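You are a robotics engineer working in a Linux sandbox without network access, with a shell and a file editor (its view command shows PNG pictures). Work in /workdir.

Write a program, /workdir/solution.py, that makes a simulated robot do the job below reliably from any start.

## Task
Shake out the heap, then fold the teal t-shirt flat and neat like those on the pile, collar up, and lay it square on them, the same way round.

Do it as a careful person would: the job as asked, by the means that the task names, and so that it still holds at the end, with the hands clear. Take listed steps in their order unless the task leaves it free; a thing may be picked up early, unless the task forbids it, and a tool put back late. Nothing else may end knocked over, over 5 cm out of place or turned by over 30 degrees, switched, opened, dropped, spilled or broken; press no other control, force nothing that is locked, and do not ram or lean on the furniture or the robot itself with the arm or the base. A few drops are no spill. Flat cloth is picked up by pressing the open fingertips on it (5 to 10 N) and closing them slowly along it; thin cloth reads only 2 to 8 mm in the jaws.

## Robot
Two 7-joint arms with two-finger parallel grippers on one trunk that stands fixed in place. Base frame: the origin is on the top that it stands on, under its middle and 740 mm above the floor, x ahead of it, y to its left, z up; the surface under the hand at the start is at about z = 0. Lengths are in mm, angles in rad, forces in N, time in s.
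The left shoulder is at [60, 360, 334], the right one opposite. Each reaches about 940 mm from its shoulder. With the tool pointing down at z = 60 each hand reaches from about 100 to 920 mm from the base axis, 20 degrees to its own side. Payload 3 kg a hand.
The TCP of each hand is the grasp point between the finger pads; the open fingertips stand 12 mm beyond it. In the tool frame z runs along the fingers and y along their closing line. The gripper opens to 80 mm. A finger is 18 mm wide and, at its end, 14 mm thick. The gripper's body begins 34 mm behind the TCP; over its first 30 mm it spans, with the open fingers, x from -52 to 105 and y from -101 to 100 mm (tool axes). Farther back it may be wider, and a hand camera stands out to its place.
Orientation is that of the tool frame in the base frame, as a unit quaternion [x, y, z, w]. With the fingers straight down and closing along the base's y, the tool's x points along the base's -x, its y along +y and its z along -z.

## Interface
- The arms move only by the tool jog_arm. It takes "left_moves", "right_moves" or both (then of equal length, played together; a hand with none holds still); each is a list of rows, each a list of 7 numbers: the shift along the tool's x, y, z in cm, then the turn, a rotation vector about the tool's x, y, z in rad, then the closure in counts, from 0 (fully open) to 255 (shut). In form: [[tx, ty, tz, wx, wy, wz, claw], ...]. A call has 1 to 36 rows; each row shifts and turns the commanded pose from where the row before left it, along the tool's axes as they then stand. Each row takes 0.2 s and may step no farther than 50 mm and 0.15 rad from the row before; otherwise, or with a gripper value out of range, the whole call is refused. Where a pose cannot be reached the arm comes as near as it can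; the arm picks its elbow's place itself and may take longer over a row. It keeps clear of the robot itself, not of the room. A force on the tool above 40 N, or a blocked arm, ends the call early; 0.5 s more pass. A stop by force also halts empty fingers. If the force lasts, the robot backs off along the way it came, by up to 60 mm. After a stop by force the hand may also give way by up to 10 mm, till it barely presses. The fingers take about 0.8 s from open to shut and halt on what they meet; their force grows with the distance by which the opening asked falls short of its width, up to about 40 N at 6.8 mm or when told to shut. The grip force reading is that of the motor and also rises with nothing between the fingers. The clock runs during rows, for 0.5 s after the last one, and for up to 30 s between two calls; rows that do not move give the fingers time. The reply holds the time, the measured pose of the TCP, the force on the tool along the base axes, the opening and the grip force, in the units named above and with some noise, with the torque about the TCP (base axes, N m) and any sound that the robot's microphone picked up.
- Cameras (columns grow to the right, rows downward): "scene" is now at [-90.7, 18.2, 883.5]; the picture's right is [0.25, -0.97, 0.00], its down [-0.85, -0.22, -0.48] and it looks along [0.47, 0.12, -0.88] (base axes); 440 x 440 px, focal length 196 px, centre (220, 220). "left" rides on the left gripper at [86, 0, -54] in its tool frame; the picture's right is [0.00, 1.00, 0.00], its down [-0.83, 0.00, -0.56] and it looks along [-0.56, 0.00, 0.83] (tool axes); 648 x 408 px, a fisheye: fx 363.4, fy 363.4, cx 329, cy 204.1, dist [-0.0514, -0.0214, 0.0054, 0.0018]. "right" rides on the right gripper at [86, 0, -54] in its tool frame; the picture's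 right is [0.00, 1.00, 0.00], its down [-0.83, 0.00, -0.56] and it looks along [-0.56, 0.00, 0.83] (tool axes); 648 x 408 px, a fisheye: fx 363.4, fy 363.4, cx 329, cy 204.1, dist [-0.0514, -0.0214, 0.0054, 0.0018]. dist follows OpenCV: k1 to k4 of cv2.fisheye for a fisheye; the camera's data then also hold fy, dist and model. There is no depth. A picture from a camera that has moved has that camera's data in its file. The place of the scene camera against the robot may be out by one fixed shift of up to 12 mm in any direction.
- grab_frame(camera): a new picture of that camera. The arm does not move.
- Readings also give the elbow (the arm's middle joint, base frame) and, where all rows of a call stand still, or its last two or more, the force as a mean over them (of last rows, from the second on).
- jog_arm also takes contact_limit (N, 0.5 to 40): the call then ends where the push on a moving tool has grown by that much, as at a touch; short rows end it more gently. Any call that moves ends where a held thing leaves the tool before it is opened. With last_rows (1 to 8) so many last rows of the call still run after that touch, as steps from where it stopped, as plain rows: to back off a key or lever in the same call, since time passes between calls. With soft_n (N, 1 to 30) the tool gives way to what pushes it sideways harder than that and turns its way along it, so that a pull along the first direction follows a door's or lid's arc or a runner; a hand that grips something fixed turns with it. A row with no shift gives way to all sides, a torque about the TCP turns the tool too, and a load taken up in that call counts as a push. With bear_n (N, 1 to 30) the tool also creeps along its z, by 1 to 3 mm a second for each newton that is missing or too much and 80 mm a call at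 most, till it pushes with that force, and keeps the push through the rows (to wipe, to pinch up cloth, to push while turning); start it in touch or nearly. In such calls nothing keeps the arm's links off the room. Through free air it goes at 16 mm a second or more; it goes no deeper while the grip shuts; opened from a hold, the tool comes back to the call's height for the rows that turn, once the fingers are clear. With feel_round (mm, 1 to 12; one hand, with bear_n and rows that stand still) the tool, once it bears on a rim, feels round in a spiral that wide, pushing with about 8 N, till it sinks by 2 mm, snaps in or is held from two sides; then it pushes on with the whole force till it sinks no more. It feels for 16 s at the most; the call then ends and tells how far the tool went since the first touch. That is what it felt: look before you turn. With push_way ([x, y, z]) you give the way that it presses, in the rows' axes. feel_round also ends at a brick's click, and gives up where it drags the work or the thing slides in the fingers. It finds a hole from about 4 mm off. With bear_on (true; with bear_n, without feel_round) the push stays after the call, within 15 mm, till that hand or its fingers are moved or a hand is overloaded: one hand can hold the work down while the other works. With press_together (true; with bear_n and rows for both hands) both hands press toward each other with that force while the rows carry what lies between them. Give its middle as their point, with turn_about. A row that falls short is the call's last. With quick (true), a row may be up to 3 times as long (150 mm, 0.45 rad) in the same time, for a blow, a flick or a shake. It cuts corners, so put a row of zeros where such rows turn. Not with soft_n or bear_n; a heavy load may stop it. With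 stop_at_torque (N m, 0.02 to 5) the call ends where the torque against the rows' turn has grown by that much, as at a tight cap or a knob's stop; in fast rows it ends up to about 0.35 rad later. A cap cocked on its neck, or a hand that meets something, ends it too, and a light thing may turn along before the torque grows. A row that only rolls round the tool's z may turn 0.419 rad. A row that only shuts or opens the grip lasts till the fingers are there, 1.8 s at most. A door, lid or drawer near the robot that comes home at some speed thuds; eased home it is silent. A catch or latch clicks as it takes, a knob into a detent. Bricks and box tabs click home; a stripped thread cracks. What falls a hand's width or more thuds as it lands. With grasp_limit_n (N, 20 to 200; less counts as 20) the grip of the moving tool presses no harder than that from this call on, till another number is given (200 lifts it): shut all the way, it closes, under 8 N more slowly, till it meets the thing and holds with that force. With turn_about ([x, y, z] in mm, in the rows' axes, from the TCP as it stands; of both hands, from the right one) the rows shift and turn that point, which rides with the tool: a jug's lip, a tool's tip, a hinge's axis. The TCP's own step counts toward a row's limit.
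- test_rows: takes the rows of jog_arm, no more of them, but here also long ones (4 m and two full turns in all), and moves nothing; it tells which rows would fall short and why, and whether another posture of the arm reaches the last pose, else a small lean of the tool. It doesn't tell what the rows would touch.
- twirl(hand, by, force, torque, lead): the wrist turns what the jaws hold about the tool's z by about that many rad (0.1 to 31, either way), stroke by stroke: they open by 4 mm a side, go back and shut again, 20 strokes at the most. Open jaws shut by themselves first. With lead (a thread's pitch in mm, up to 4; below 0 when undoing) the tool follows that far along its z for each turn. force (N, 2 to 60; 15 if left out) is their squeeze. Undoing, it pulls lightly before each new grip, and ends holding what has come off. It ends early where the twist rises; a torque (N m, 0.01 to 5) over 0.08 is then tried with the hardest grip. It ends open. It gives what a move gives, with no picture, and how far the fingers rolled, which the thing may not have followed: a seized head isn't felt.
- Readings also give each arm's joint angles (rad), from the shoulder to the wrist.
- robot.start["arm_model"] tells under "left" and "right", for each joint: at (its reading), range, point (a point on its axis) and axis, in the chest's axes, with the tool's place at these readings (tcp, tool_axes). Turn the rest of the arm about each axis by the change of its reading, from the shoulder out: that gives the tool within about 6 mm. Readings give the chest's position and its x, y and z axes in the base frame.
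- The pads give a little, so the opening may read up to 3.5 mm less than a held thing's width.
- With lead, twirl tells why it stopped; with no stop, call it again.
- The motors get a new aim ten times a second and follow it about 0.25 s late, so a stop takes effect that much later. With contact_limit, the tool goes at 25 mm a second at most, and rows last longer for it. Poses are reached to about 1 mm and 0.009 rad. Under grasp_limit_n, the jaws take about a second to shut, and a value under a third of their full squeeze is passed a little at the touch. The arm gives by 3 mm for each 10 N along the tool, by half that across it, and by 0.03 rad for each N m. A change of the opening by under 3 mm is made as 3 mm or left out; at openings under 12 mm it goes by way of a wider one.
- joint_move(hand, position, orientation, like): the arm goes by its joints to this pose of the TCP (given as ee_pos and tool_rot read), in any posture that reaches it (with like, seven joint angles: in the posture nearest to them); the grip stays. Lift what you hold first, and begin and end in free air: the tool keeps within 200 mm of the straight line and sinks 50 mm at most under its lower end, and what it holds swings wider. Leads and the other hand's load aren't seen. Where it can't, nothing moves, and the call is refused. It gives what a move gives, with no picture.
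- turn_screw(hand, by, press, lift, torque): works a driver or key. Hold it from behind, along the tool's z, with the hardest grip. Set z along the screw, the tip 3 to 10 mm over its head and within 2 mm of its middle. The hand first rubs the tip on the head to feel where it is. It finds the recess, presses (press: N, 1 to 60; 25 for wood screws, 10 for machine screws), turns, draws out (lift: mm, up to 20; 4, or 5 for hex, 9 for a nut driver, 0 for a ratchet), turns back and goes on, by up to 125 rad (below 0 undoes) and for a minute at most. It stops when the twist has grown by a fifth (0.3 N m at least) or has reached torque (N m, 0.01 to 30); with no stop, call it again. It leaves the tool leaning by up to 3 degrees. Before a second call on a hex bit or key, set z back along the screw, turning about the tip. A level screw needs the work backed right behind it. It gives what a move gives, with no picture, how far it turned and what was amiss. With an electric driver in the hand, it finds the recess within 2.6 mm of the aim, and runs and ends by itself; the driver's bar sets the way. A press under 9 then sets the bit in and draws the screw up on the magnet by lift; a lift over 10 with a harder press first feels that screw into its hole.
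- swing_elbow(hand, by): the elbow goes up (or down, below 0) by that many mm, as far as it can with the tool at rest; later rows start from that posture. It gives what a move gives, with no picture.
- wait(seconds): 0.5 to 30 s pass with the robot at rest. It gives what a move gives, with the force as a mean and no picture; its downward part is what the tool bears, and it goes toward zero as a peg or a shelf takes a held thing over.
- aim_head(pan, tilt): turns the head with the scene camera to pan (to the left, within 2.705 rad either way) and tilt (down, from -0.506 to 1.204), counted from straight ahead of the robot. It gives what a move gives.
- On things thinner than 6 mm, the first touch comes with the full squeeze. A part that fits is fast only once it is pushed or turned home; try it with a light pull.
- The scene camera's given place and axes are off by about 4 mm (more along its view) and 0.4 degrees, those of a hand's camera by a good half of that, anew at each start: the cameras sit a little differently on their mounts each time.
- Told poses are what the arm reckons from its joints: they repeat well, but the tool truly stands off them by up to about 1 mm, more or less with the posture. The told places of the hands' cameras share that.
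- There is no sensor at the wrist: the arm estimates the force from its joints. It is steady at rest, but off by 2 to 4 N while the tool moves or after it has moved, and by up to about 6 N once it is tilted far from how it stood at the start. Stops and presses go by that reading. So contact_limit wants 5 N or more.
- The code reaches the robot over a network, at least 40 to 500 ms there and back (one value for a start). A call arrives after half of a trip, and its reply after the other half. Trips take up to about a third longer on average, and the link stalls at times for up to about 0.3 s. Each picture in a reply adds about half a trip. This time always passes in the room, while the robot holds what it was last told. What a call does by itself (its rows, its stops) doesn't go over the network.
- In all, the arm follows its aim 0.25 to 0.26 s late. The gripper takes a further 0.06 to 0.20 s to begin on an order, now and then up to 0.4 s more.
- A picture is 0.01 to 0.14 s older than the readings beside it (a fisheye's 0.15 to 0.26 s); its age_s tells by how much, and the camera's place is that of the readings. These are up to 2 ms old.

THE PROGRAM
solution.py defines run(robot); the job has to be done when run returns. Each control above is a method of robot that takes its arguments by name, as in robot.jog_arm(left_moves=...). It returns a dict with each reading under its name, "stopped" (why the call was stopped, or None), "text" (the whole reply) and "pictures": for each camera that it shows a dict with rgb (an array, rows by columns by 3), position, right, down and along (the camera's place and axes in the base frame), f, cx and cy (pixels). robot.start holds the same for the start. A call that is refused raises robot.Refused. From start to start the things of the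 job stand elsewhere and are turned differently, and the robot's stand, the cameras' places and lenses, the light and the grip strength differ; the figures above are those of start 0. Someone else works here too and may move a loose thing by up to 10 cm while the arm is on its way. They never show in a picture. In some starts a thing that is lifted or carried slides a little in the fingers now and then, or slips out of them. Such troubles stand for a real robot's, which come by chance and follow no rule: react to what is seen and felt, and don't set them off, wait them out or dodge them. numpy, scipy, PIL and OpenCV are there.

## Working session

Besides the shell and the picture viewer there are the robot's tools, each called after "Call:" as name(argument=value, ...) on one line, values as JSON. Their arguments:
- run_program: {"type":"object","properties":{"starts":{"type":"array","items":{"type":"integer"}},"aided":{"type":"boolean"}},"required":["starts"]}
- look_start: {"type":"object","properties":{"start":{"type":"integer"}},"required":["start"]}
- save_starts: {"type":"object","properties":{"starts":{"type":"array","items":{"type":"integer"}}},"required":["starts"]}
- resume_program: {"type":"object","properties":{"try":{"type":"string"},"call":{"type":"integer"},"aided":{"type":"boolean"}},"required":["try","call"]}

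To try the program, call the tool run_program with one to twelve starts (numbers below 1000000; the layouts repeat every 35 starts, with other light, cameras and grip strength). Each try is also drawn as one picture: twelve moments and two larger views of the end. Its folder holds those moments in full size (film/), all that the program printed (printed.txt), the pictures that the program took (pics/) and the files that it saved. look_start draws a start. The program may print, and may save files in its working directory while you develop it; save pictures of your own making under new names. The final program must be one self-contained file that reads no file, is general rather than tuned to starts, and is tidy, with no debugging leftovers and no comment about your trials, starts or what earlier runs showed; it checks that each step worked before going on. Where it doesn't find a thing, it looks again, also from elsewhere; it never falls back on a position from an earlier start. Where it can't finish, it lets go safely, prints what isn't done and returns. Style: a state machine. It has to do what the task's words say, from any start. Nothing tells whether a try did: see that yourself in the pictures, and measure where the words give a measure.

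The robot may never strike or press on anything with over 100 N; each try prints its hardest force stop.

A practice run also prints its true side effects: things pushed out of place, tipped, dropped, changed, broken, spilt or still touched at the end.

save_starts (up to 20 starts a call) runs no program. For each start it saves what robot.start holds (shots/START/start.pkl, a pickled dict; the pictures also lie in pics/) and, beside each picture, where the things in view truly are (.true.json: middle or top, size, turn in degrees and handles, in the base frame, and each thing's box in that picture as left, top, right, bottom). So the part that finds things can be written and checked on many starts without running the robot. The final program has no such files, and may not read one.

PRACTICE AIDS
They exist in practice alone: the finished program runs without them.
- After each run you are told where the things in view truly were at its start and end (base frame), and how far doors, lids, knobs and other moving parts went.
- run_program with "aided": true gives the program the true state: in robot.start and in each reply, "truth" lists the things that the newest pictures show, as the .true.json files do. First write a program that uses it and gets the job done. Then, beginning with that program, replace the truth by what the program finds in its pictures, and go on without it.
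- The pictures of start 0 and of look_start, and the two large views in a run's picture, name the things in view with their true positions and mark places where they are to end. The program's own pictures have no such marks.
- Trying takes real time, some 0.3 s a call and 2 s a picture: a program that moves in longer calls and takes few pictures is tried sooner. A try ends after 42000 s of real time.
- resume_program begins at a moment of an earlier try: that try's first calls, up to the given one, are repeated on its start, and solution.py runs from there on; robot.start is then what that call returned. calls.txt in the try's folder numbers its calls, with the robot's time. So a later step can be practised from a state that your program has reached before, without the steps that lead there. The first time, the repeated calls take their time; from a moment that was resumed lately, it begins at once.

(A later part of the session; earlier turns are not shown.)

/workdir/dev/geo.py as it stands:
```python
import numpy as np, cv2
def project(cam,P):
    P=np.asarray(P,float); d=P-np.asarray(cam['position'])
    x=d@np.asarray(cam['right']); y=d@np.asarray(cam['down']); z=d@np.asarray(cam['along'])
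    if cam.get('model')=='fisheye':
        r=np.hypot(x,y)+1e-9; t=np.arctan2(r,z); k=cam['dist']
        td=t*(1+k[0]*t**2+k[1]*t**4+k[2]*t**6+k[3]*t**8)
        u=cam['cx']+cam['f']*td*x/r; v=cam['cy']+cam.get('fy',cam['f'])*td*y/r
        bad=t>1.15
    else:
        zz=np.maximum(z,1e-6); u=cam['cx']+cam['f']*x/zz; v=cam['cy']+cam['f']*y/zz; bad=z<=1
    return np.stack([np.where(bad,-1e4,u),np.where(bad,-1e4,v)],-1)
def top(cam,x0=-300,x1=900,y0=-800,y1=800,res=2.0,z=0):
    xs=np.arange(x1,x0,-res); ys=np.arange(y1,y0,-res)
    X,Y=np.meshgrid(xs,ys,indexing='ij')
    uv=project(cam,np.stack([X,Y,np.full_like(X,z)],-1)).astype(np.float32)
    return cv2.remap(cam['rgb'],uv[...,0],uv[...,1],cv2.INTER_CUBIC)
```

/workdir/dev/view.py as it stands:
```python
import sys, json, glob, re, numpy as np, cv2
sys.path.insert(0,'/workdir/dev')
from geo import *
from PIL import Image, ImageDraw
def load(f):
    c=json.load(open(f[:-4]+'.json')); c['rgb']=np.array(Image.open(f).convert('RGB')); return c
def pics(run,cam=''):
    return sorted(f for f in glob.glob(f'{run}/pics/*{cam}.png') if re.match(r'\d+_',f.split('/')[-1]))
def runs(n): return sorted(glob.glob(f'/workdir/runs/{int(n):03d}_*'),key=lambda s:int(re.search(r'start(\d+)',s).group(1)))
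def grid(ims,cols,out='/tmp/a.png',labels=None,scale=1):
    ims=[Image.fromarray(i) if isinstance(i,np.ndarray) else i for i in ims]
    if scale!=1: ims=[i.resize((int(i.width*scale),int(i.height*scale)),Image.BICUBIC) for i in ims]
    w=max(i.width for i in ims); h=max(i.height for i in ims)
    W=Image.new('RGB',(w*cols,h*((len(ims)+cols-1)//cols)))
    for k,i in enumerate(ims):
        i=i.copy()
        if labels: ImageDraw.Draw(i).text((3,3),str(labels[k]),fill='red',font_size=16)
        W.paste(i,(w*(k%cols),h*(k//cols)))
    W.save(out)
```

View /tmp/a.png

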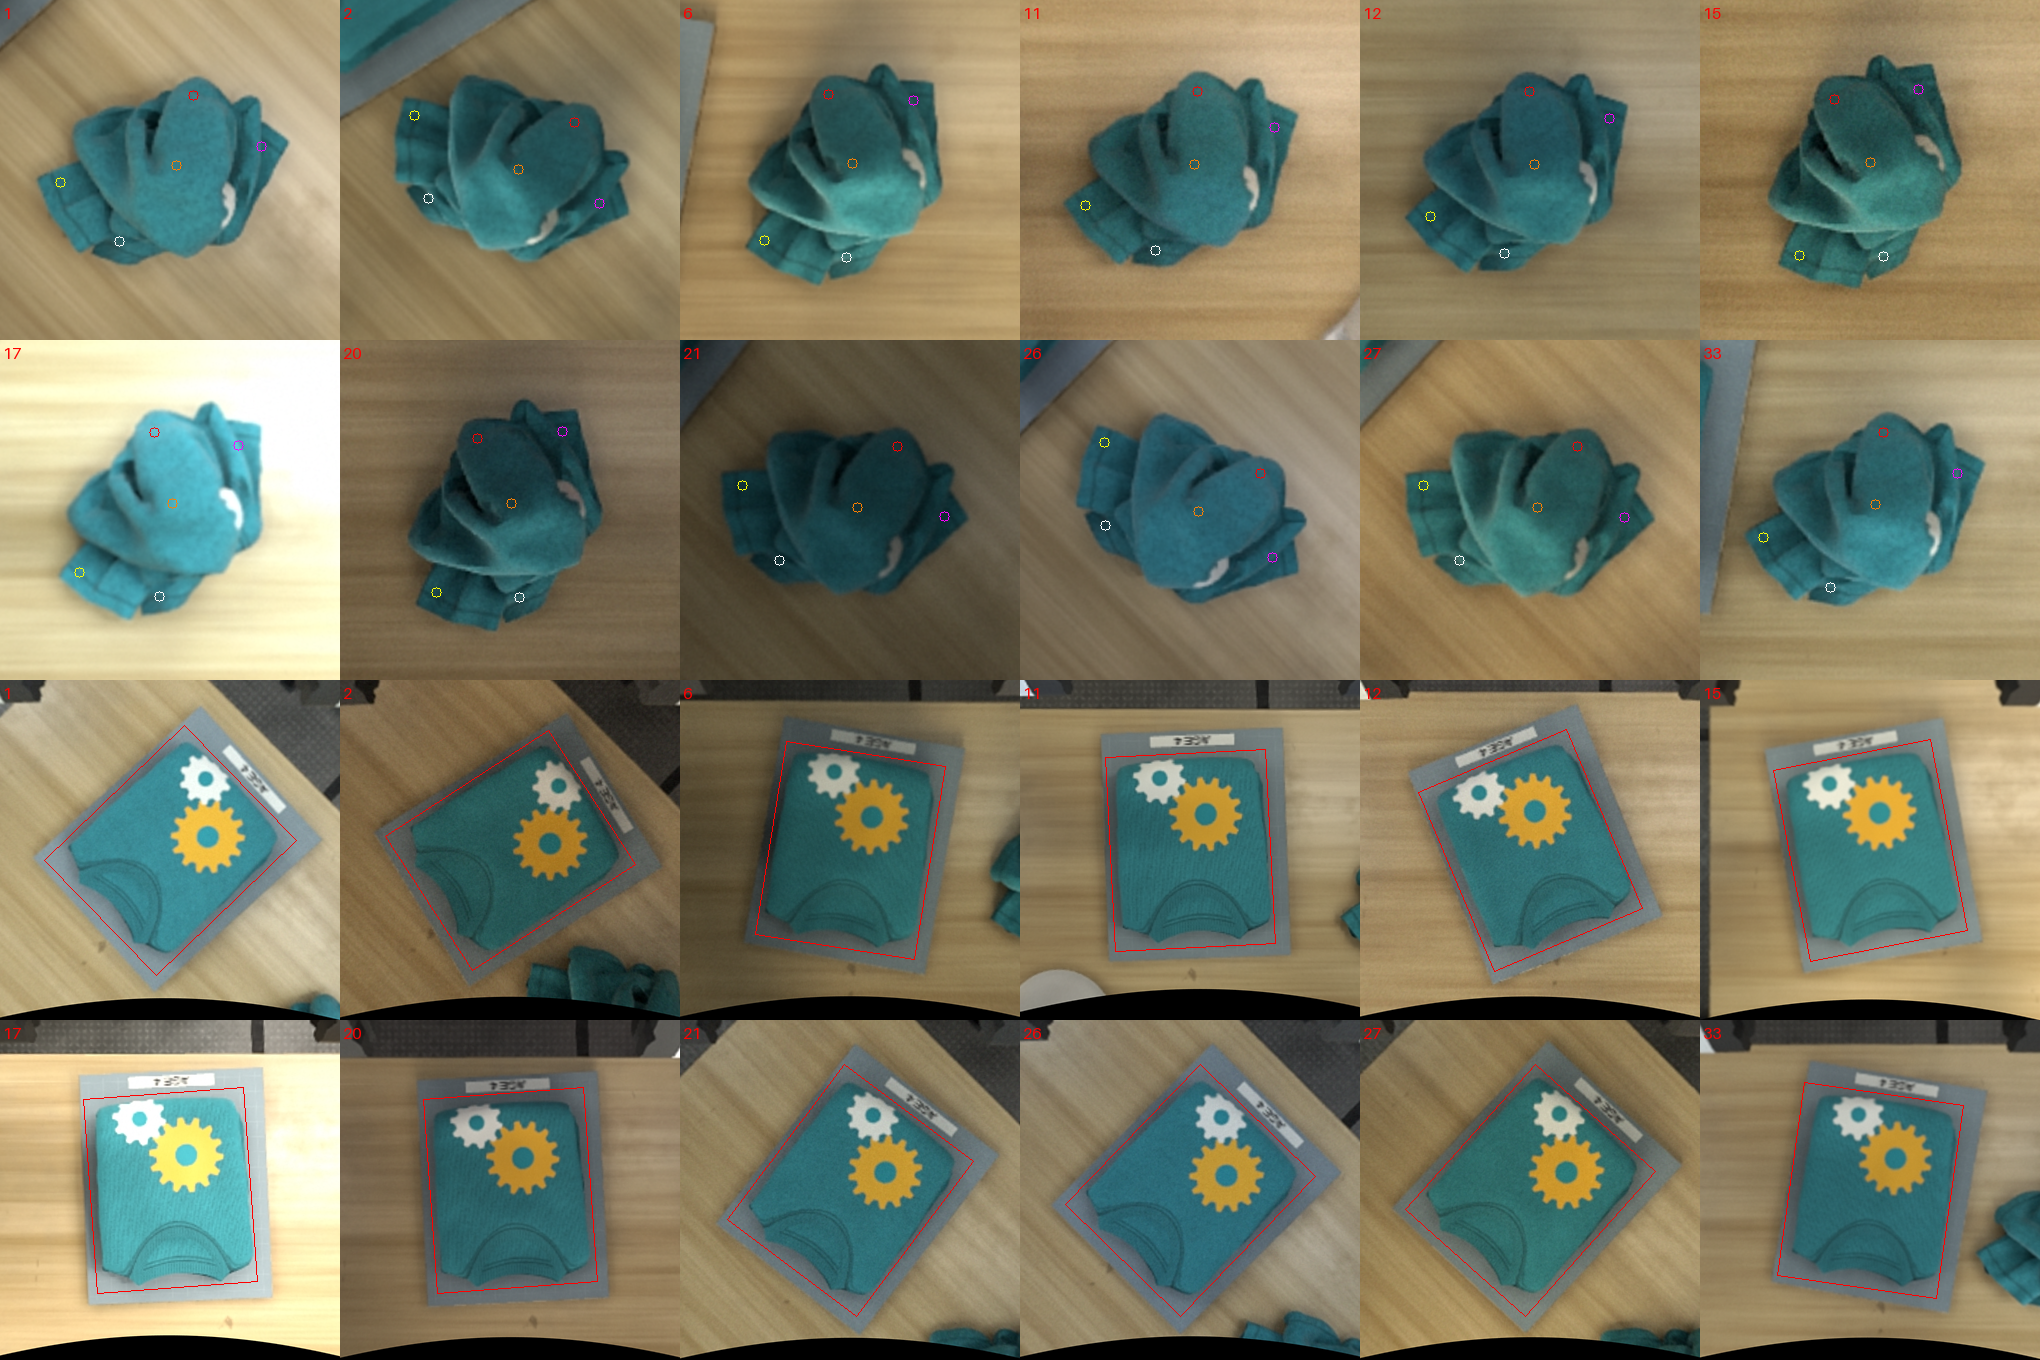

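```bash
cd /workdir; cat > /tmp/r.py <<'EOF'
import sys; sys.path.insert(0,'dev')
from view import *
rows=[]
for r in runs(8):
    try: rows+=json.load(open(r+'/reach.json'))
    except: pass
out=[]
for e in rows:
    p=np.array(e['p']); yaw=e['yaw']; l=e['lean']
    z=np.array([-np.sin(l)*np.cos(yaw),-np.sin(l)*np.sin(yaw),-np.cos(l)])
    S=np.array([60,-360,334]); F=p-207*z; v=F-S; u=v-(v@z)*z; u/=np.linalg.norm(u); W=F-88*u; d=np.linalg.norm(W-S)
    az=np.arctan2(p[1]+360,p[0]-60); r=np.hypot(p[1]+360,p[0]-60)
    t=e['text']; k='ok' if 'every' in t else ('body' if 'body' in t else ('other' if 'other arm' in t else 'J'+re.search(r'joint ([\d, ]+)',t).group(1)))
    out.append((k,round(r),round(d),p.round().tolist(),round(yaw-az,1),l,re.search(r'short by (\d+)',t).group(1) if k!='ok' else ''))
print('fails with r>170')
for o in sorted(out,key=lambda o:-o[1]):
    if o[0]!='ok' and o[1]>170: print(o)
print('ok with r<250')
for o in sorted(out,key=lambda o:o[1]):
    if o[0]=='ok' and o[1]<250: print(o)
EOF
python3 /tmp/r.py
```

```text
fails with r>170
('other', 507, 514, [95.0, 146.0, 200.0], np.float64(-0.1), 0.4, '29')
('body', 498, 440, [83.0, 137.0, 200.0], np.float64(1.3), 0.4, '70')
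('body', 486, 447, [301.0, 62.0, 330.0], np.float64(2.1), 0.0, '120')
('body', 435, 391, [105.0, 73.0, 16.0], np.float64(1.3), 0.4, '20')
('J4 ', 241, 155, [259.0, -225.0, 100.0], np.float64(-1.8), 0.4, '29')
('body', 240, 154, [297.0, -326.0, 100.0], np.float64(-0.7), 0.0, '43')
('body', 239, 168, [267.0, -241.0, 200.0], np.float64(1.3), 0.0, '16')
('J2, 4 ', 237, 162, [224.0, -189.0, 100.0], np.float64(1.6), 0.4, '32')
('body', 237, 151, [293.0, -404.0, 100.0], np.float64(-0.5), 0.0, '73')
('J2, 4 ', 234, 163, [141.0, -140.0, 200.0], np.float64(-1.6), 0.0, '36')
('J2, 4 ', 232, 161, [124.0, -137.0, 200.0], np.float64(-1.4), 0.0, '56')
('body', 226, 177, [270.0, -443.0, 16.0], np.float64(2.1), 0.0, '118')
('body', 220, 151, [277.0, -394.0, 200.0], np.float64(-0.1), 0.0, '53')
('body', 207, 140, [267.0, -343.0, 200.0], np.float64(-1.6), 0.0, '42')
('J2, 4 ', 206, 121, [216.0, -226.0, 100.0], np.float64(-0.7), 0.0, '91')
('J2, 4 ', 206, 121, [93.0, -157.0, 100.0], np.float64(0.6), 0.0, '181')
('J4 ', 205, 138, [258.0, -308.0, 200.0], np.float64(0.7), 0.0, '41')
('body', 200, 115, [249.0, -424.0, 100.0], np.float64(-0.9), 0.0, '135')
('body', 195, 154, [252.0, -393.0, 16.0], np.float64(1.5), 0.0, '156')
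('J2, 4 ', 194, 154, [107.0, -171.0, 16.0], np.float64(0.4), 0.0, '220')
('J4 ', 184, 147, [122.0, -186.0, 16.0], np.float64(-0.5), 0.0, '215')
('J2, 4 ', 183, 146, [131.0, -192.0, 16.0], np.float64(0.7), 0.0, '203')
('J2, 4 ', 182, 119, [206.0, -252.0, 200.0], np.float64(-0.8), 0.0, '65')
('body', 172, 111, [231.0, -380.0, 200.0], np.float64(-0.3), 0.0, '85')
('body', 172, 139, [230.0, -330.0, 16.0], np.float64(0.5), 0.0, '158')
('J2, 4 ', 171, 145, [179.0, -237.0, 16.0], np.float64(1.7), 0.4, '161')
('J2, 4 ', 171, 87, [118.0, -200.0, 100.0], np.float64(-0.3), 0.0, '176')
('J2, 4 ', 171, 87, [188.0, -247.0, 100.0], np.float64(1.9), 0.0, '128')
ok with r<250
('ok', 38, 337, [82.0, -329.0, 460.0], np.float64(-0.8), 0.0, '')
('ok', 77, 333, [111.0, -418.0, 460.0], np.float64(1.5), 0.0, '')
('ok', 114, 334, [159.0, -303.0, 460.0], np.float64(0.9), 0.0, '')
('ok', 115, 334, [164.0, -311.0, 460.0], np.float64(0.6), 0.0, '')
('ok', 125, 335, [104.0, -243.0, 460.0], np.float64(-0.7), 0.0, '')
('ok', 127, 335, [184.0, -333.0, 460.0], np.float64(1.8), 0.0, '')
('ok', 130, 336, [161.0, -442.0, 460.0], np.float64(0.4), 0.0, '')
('ok', 134, 338, [185.0, -312.0, 460.0], np.float64(-1.3), 0.4, '')
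('ok', 142, 210, [170.0, -270.0, 330.0], np.float64(2.0), 0.0, '')
('ok', 145, 338, [187.0, -430.0, 460.0], np.float64(-1.5), 0.0, '')
('ok', 148, 363, [202.0, -318.0, 460.0], np.float64(0.8), 0.4, '')
('ok', 148, 256, [200.0, -407.0, 330.0], np.float64(-0.6), 0.4, '')
('ok', 153, 213, [95.0, -211.0, 330.0], np.float64(1.0), 0.0, '')
('ok', 160, 341, [206.0, -425.0, 460.0], np.float64(1.6), 0.0, '')
('ok', 161, 341, [212.0, -412.0, 460.0], np.float64(0.8), 0.0, '')
('ok', 163, 185, [144.0, -221.0, 200.0], np.float64(0.2), 0.4, '')
('ok', 166, 246, [218.0, -308.0, 330.0], np.float64(1.1), 0.4, '')
('ok', 169, 341, [229.0, -354.0, 460.0], np.float64(1.5), 0.4, '')
('ok', 176, 344, [143.0, -205.0, 460.0], np.float64(-1.0), 0.0, '')
('ok', 177, 222, [227.0, -299.0, 330.0], np.float64(0.6), 0.0, '')
('ok', 179, 223, [206.0, -256.0, 330.0], np.float64(1.3), 0.0, '')
('ok', 183, 176, [243.0, -361.0, 100.0], np.float64(-0.5), 0.4, '')
('ok', 189, 348, [223.0, -264.0, 460.0], np.float64(2.0), 0.0, '')
('ok', 191, 394, [251.0, -362.0, 460.0], np.float64(-0.4), 0.4, '')
('ok', 192, 270, [231.0, -272.0, 330.0], np.float64(0.9), 0.4, '')
('ok', 193, 292, [97.0, -171.0, 330.0], np.float64(-0.2), 0.4, '')
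('ok', 203, 240, [146.0, -177.0, 330.0], np.float64(1.5), 0.4, '')
('ok', 204, 224, [250.0, -435.0, 16.0], np.float64(-0.0), 0.4, '')
('ok', 209, 236, [268.0, -377.0, 330.0], np.float64(0.2), 0.0, '')
('ok', 209, 354, [265.0, -320.0, 460.0], np.float64(-0.1), 0.0, '')
('ok', 209, 178, [247.0, -268.0, 16.0], np.float64(-1.5), 0.4, '')
('ok', 215, 357, [241.0, -244.0, 460.0], np.float64(-0.3), 0.0, '')
('ok', 215, 233, [274.0, -374.0, 330.0], np.float64(-1.7), 0.4, '')
('ok', 217, 297, [158.0, -167.0, 330.0], np.float64(0.6), 0.4, '')
('ok', 221, 238, [250.0, -246.0, 200.0], np.float64(-0.1), 0.4, '')
('ok', 225, 245, [284.0, -376.0, 330.0], np.float64(1.6), 0.0, '')
('ok', 225, 245, [284.0, -383.0, 330.0], np.float64(-0.0), 0.0, '')
('ok', 227, 362, [220.0, -200.0, 460.0], np.float64(-1.4), 0.4, '')
('ok', 229, 247, [98.0, -134.0, 16.0], np.float64(-0.1), 0.4, '')
('ok', 230, 362, [251.0, -232.0, 460.0], np.float64(0.8), 0.0, '')
('ok', 233, 419, [289.0, -315.0, 460.0], np.float64(0.2), 0.4, '')
('ok', 233, 416, [257.0, -235.0, 460.0], np.float64(0.4), 0.4, '')
('ok', 233, 249, [85.0, -128.0, 330.0], np.float64(0.8), 0.0, '')
('ok', 234, 363, [288.0, -409.0, 460.0], np.float64(-1.0), 0.0, '')
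('ok', 235, 390, [288.0, -303.0, 460.0], np.float64(-1.0), 0.4, '')
('ok', 239, 228, [210.0, -174.0, 100.0], np.float64(-0.6), 0.4, '')
('ok', 240, 366, [289.0, -432.0, 460.0], np.float64(-0.2), 0.0, '')
('ok', 241, 254, [178.0, -150.0, 330.0], np.float64(1.9), 0.0, '')
('ok', 243, 237, [93.0, -119.0, 100.0], np.float64(0.4), 0.4, '')
('ok', 246, 257, [302.0, -404.0, 330.0], np.float64(1.9), 0.0, '')
('ok', 246, 247, [254.0, -209.0, 16.0], np.float64(-0.7), 0.4, '')
('ok', 247, 423, [306.0, -340.0, 460.0], np.float64(0.4), 0.4, '')
('ok', 249, 370, [289.0, -262.0, 460.0], np.float64(-0.5), 0.0, '')
```

```bash
cd /workdir; python3 -c "
import sys; sys.path.insert(0,'dev')
from view import *
ims=[];lab=[]
for s,n in ((7,'035'),(7,'045'),(17,'035'),(17,'046'),(34,'034'),(19,'035'),(19,'045'),(19,'054')):
    c=load(f'runs/007_start{s}/pics/{n}_right.png'); im=top(c,130,690,-330,230,res=1.1).copy()
    ims.append(im); lab.append((s,n))
grid(ims,4,'/tmp/a.png',lab)
"; grep -h "SNAP flat\|SNAP side" runs/007_start{7,17,34}/log.txt | cut -c1-500
```

```text
SNAP flat right {'name': 'teal t-shirt', 'centre': [416.0, -57.0, 5.0], 'corners': [[638.0, 99.0, 4.0], [288.0, 144.0, 12.0], [295.0, -266.0, 11.0], [636.0, -215.0, 2.0]], 'top_z': 23.0, 'own_corners': [[638.0, 99.0, 4.0], [636.0, -215.0, 2.0], [318.0, -268.0, 5.0], [302.0, 106.0, 1.0]], 'lies_open': 0.94, 'neck': [221.0, -51.0, 2.0]}
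SNAP side1 right {'name': 'teal t-shirt', 'centre': [421.0, -29.0, 6.0], 'corners': [[647.0, 85.0, 4.0], [296.0, 143.0, 13.0], [231.0, -133.0, 17.0], [648.0, -142.0, 5.0]], 'top_z': 34.0, 'own_corners': [[647.0, 85.0, 4.0], [641.0, -69.0, 19.0], [324.0, -34.0, 18.0], [309.0, 105.0, 1.0]], 'lies_open': 0.69, 'neck': [225.0, -55.0, 2.0]}
SNAP flat right {'name': 'teal t-shirt', 'centre': [415.0, -79.0, 5.0], 'corners': [[627.0, 92.0, 3.0], [263.0, 102.0, 17.0], [277.0, -255.0, 5.0], [642.0, -217.0, 8.0]], 'top_z': 28.0, 'own_corners': [[627.0, 92.0, 3.0], [639.0, -210.0, 2.0], [337.0, -261.0, 1.0], [317.0, 105.0, 1.0]], 'lies_open': 0.92, 'neck': [220.0, -93.0, 2.0]}
SNAP side1 right {'name': 'teal t-shirt', 'centre': [415.0, -50.0, 7.0], 'corners': [[634.0, 80.0, 4.0], [270.0, 96.0, 16.0], [210.0, -151.0, 2.0], [646.0, -136.0, 6.0]], 'top_z': 34.0, 'own_corners': [[634.0, 80.0, 4.0], [635.0, -63.0, 21.0], [323.0, -93.0, 10.0], [325.0, 102.0, 1.0]], 'lies_open': 0.66, 'neck': [224.0, -98.0, 2.0]}
SNAP flat right {'name': 'teal t-shirt', 'centre': [414.0, -100.0, 5.0], 'corners': [[637.0, 61.0, 3.0], [281.0, 97.0, 23.0], [268.0, -281.0, 9.0], [639.0, -252.0, 13.0]], 'top_z': 33.0, 'own_corners': [[637.0, 61.0, 3.0], [639.0, -252.0, 13.0], [318.0, -299.0, 1.0], [315.0, 100.0, 1.0]], 'lies_open': 0.92, 'neck': [219.0, -101.0, 2.0]}
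```

View /tmp/a.png

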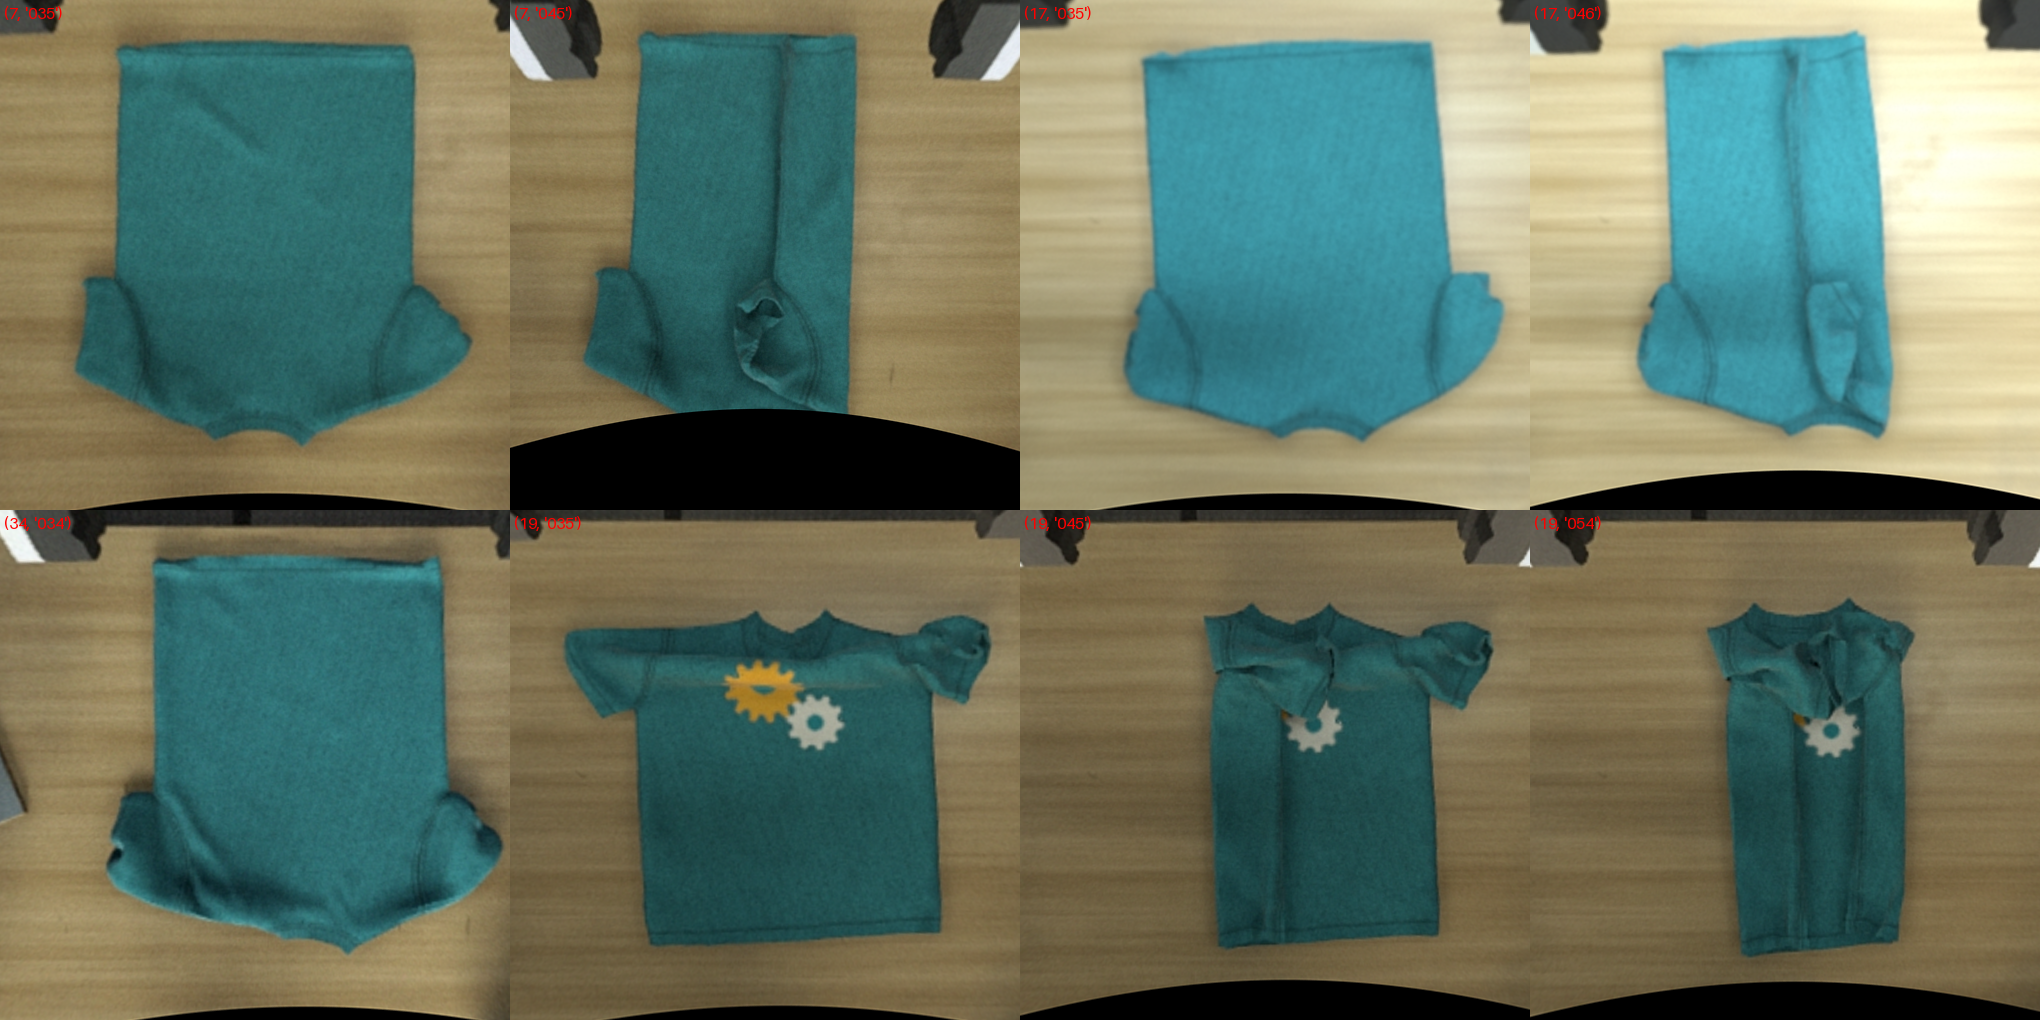

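```bash
mkdir -p /workdir/src; cd /workdir; cat > src/a_head.py <<'EOF'
"""Shake out the heaped t-shirt, fold it like those on the pile and lay it on them.

A state machine: each state makes one move with the cloth, looks at the result and
names the next state. Lengths are in mm, angles in rad, all in the base frame.
"""
import itertools

import cv2
import numpy as np
from scipy.spatial.transform import Rotation

HANDS = ("left", "right")
SIDE = {"left": 1, "right": -1}
OTHER = {"left": "right", "right": "left"}

# The shirt, lying flat. Its own frame starts in the middle of the hem and points to the collar.
BODY_WIDTH = 320
BODY_LENGTH = 432
ARMPIT = 250
CUFF = (325, 225)


class Trouble(Exception):
    """A step did not go as planned."""


# ---------------------------------------------------------------- plane geometry

def heading(angle):
    return np.stack([np.cos(angle), np.sin(angle)], -1)


def bearing(v):
    return np.arctan2(v[..., 1], v[..., 0])


def norm(v):
    return np.linalg.norm(v, axis=-1)


def unit(v):
    return v / np.maximum(norm(v), 1e-9)[..., None]


def wrap(angle, period=2 * np.pi):
    return (angle + period / 2) % period - period / 2


def to_world(frame, along, across):
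    """A frame is (x, y, angle); across counts to the left of its direction."""
    frame = np.asarray(frame, float)
    along, across = np.asarray(along)[..., None], np.asarray(across)[..., None]
    return frame[..., :2] + along * heading(frame[..., 2]) + across * heading(frame[..., 2] + np.pi / 2)


def to_frame(frame, points):
    offset = np.asarray(points, float) - frame[:2]
    return np.stack([offset @ heading(frame[2]), offset @ heading(frame[2] + np.pi / 2)], -1)
EOF
cat > src/b_vision.py <<'EOF'


# ---------------------------------------------------------------- pictures

def project(camera, points):
    """Pixels of points in space; far outside the picture for those that it cannot show."""
    offset = points - np.asarray(camera["position"])
    x, y, z = (offset @ np.asarray(camera[axis]) for axis in ("right", "down", "along"))
    radius = np.hypot(x, y) + 1e-9
    angle = np.arctan2(radius, z)
    if camera.get("model") == "fisheye":
        scale = angle * (1 + sum(k * angle ** (2 * i + 2) for i, k in enumerate(camera["dist"]))) / radius
    else:
        scale = 1 / np.maximum(z, 1e-6)
    pixels = np.stack([camera["cx"] + camera["f"] * scale * x,
                       camera["cy"] + camera.get("fy", camera["f"]) * scale * y], -1)
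    return np.where((angle < 1.1)[..., None], pixels, -1e4)


class Plan:
    """A picture redrawn as seen from straight above; columns run along x, rows along y."""

    def __init__(self, camera, centre, reach, height=0.0, step=2.0):
        self.step = step
        self.origin = np.asarray(centre, float) - reach
        ticks = np.arange(0, 2 * reach, step)
        self.points = self.origin + np.stack(np.meshgrid(ticks, ticks), -1)
        pixels = project(camera, np.insert(self.points, 2, height, -1)).astype(np.float32)
        picture = np.asarray(camera["rgb"], np.float32)
        self.rgb = cv2.GaussianBlur(cv2.remap(picture, pixels, None, cv2.INTER_LINEAR), (0, 0), 0.8)
        self.seen = cv2.remap(np.ones(picture.shape[:2], np.float32), pixels, None, cv2.INTER_LINEAR) > 0.99
        red, green, blue = self.rgb.transpose(2, 0, 1)
        self.teal = self.opened((green - red > 0.15 * (green + red) + 2) & (blue > 0.6 * green), 5)

    def disc(self, size):
        size = 2 * int(size / self.step / 2) + 1
        return cv2.getStructuringElement(cv2.MORPH_ELLIPSE, (size, size))

    def opened(self, mask, size):
        return cv2.morphologyEx(mask.astype(np.uint8), cv2.MORPH_OPEN, self.disc(size)) > 0

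    def grown(self, mask, by):
        return cv2.dilate(mask.astype(np.uint8), self.disc(2 * by)) > 0

    def area(self, mask):
        return mask.sum() * self.step ** 2

    def blobs(self, mask, least):
        """The connected parts of a mask with at least this area, largest first."""
        _, labels, stats, _ = cv2.connectedComponentsWithStats(mask.astype(np.uint8))
        sizes = stats[1:, cv2.CC_STAT_AREA] * self.step ** 2
        return [labels == i + 1 for i in np.argsort(-sizes) if sizes[i] >= least]

    def outline(self, mask):
        contours, _ = cv2.findContours(mask.astype(np.uint8), cv2.RETR_EXTERNAL, cv2.CHAIN_APPROX_NONE)
        return self.origin + self.step * max(contours, key=len)[:, 0]

    def inside(self, polygon):
        corners = np.round((polygon - self.origin) / self.step).astype(np.int32)
        return cv2.fillPoly(np.zeros(self.seen.shape, np.uint8), [corners], 1) > 0

    def hull(self, mask):
        return self.inside(cv2.convexHull(self.points[mask].astype(np.float32))[:, 0])

    def sample(self, image, points):
        index = np.clip(np.round((points - self.origin) / self.step).astype(int), 0, len(image) - 1)
        return image[index[..., 1], index[..., 0]]


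def find_table(plan, cloth):
    """The table top: the convex region of the colour that lies round the cloth."""
    ring = plan.grown(cloth, 70) & ~plan.grown(cloth, 25) & plan.seen
    colour = np.log(cv2.GaussianBlur(plan.rgb, (0, 0), 1.0) + 8)
    colour -= np.median(colour[ring], 0)
    light = colour.mean(-1)
    alike = plan.seen & (light > -0.45) & (norm(colour - light[..., None]) < 0.13)
    parts = plan.blobs(plan.opened(alike, 45), 50000)
    if not parts:
        raise Trouble("the table is not to be seen")
    return plan.hull(max(parts, key=lambda part: (part & ring).sum()) | cloth)
EOF
cat > /tmp/t.py <<'EOF'
import sys,pickle; sys.path.insert(0,'dev')
from view import *
for f in ('a_head','b_vision'): exec(open(f'src/{f}.py').read())
ims=[];lab=[]
cams=[(i,pickle.load(open(f'shots/{i}/start.pkl','rb'))['pictures']['scene']) for i in range(35)]+[(int(r.split('start')[1]),load(pics(r,'scene')[-1])) for r in runs(8)]
for i,c in cams:
    T=json.load(open(f'shots/{i}/pics/000_scene.true.json'))['things'][0]['centre'][:2]
    p=Plan(c,(400,0),800,0,5)
    B=p.blobs(p.teal,8000)
    b=min(B,key=lambda b:norm(p.points[b].mean(0)-T))
    t=find_table(p,b)
    im=p.rgb.clip(0,255).astype(np.uint8).copy()
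    cv2.drawContours(im,cv2.findContours(t.astype(np.uint8),0,1)[0],-1,(255,0,0),1)
    for b in B: cv2.drawContours(im,cv2.findContours(b.astype(np.uint8),0,1)[0],-1,(255,255,0),1)
    ims.append(im.transpose(1,0,2)[::-1,::-1][50:280].copy()); lab.append(i)
grid(ims,7,'/tmp/a.png',lab,scale=0.9)
EOF
python3 /tmp/t.py
```

```text
(no output)
```

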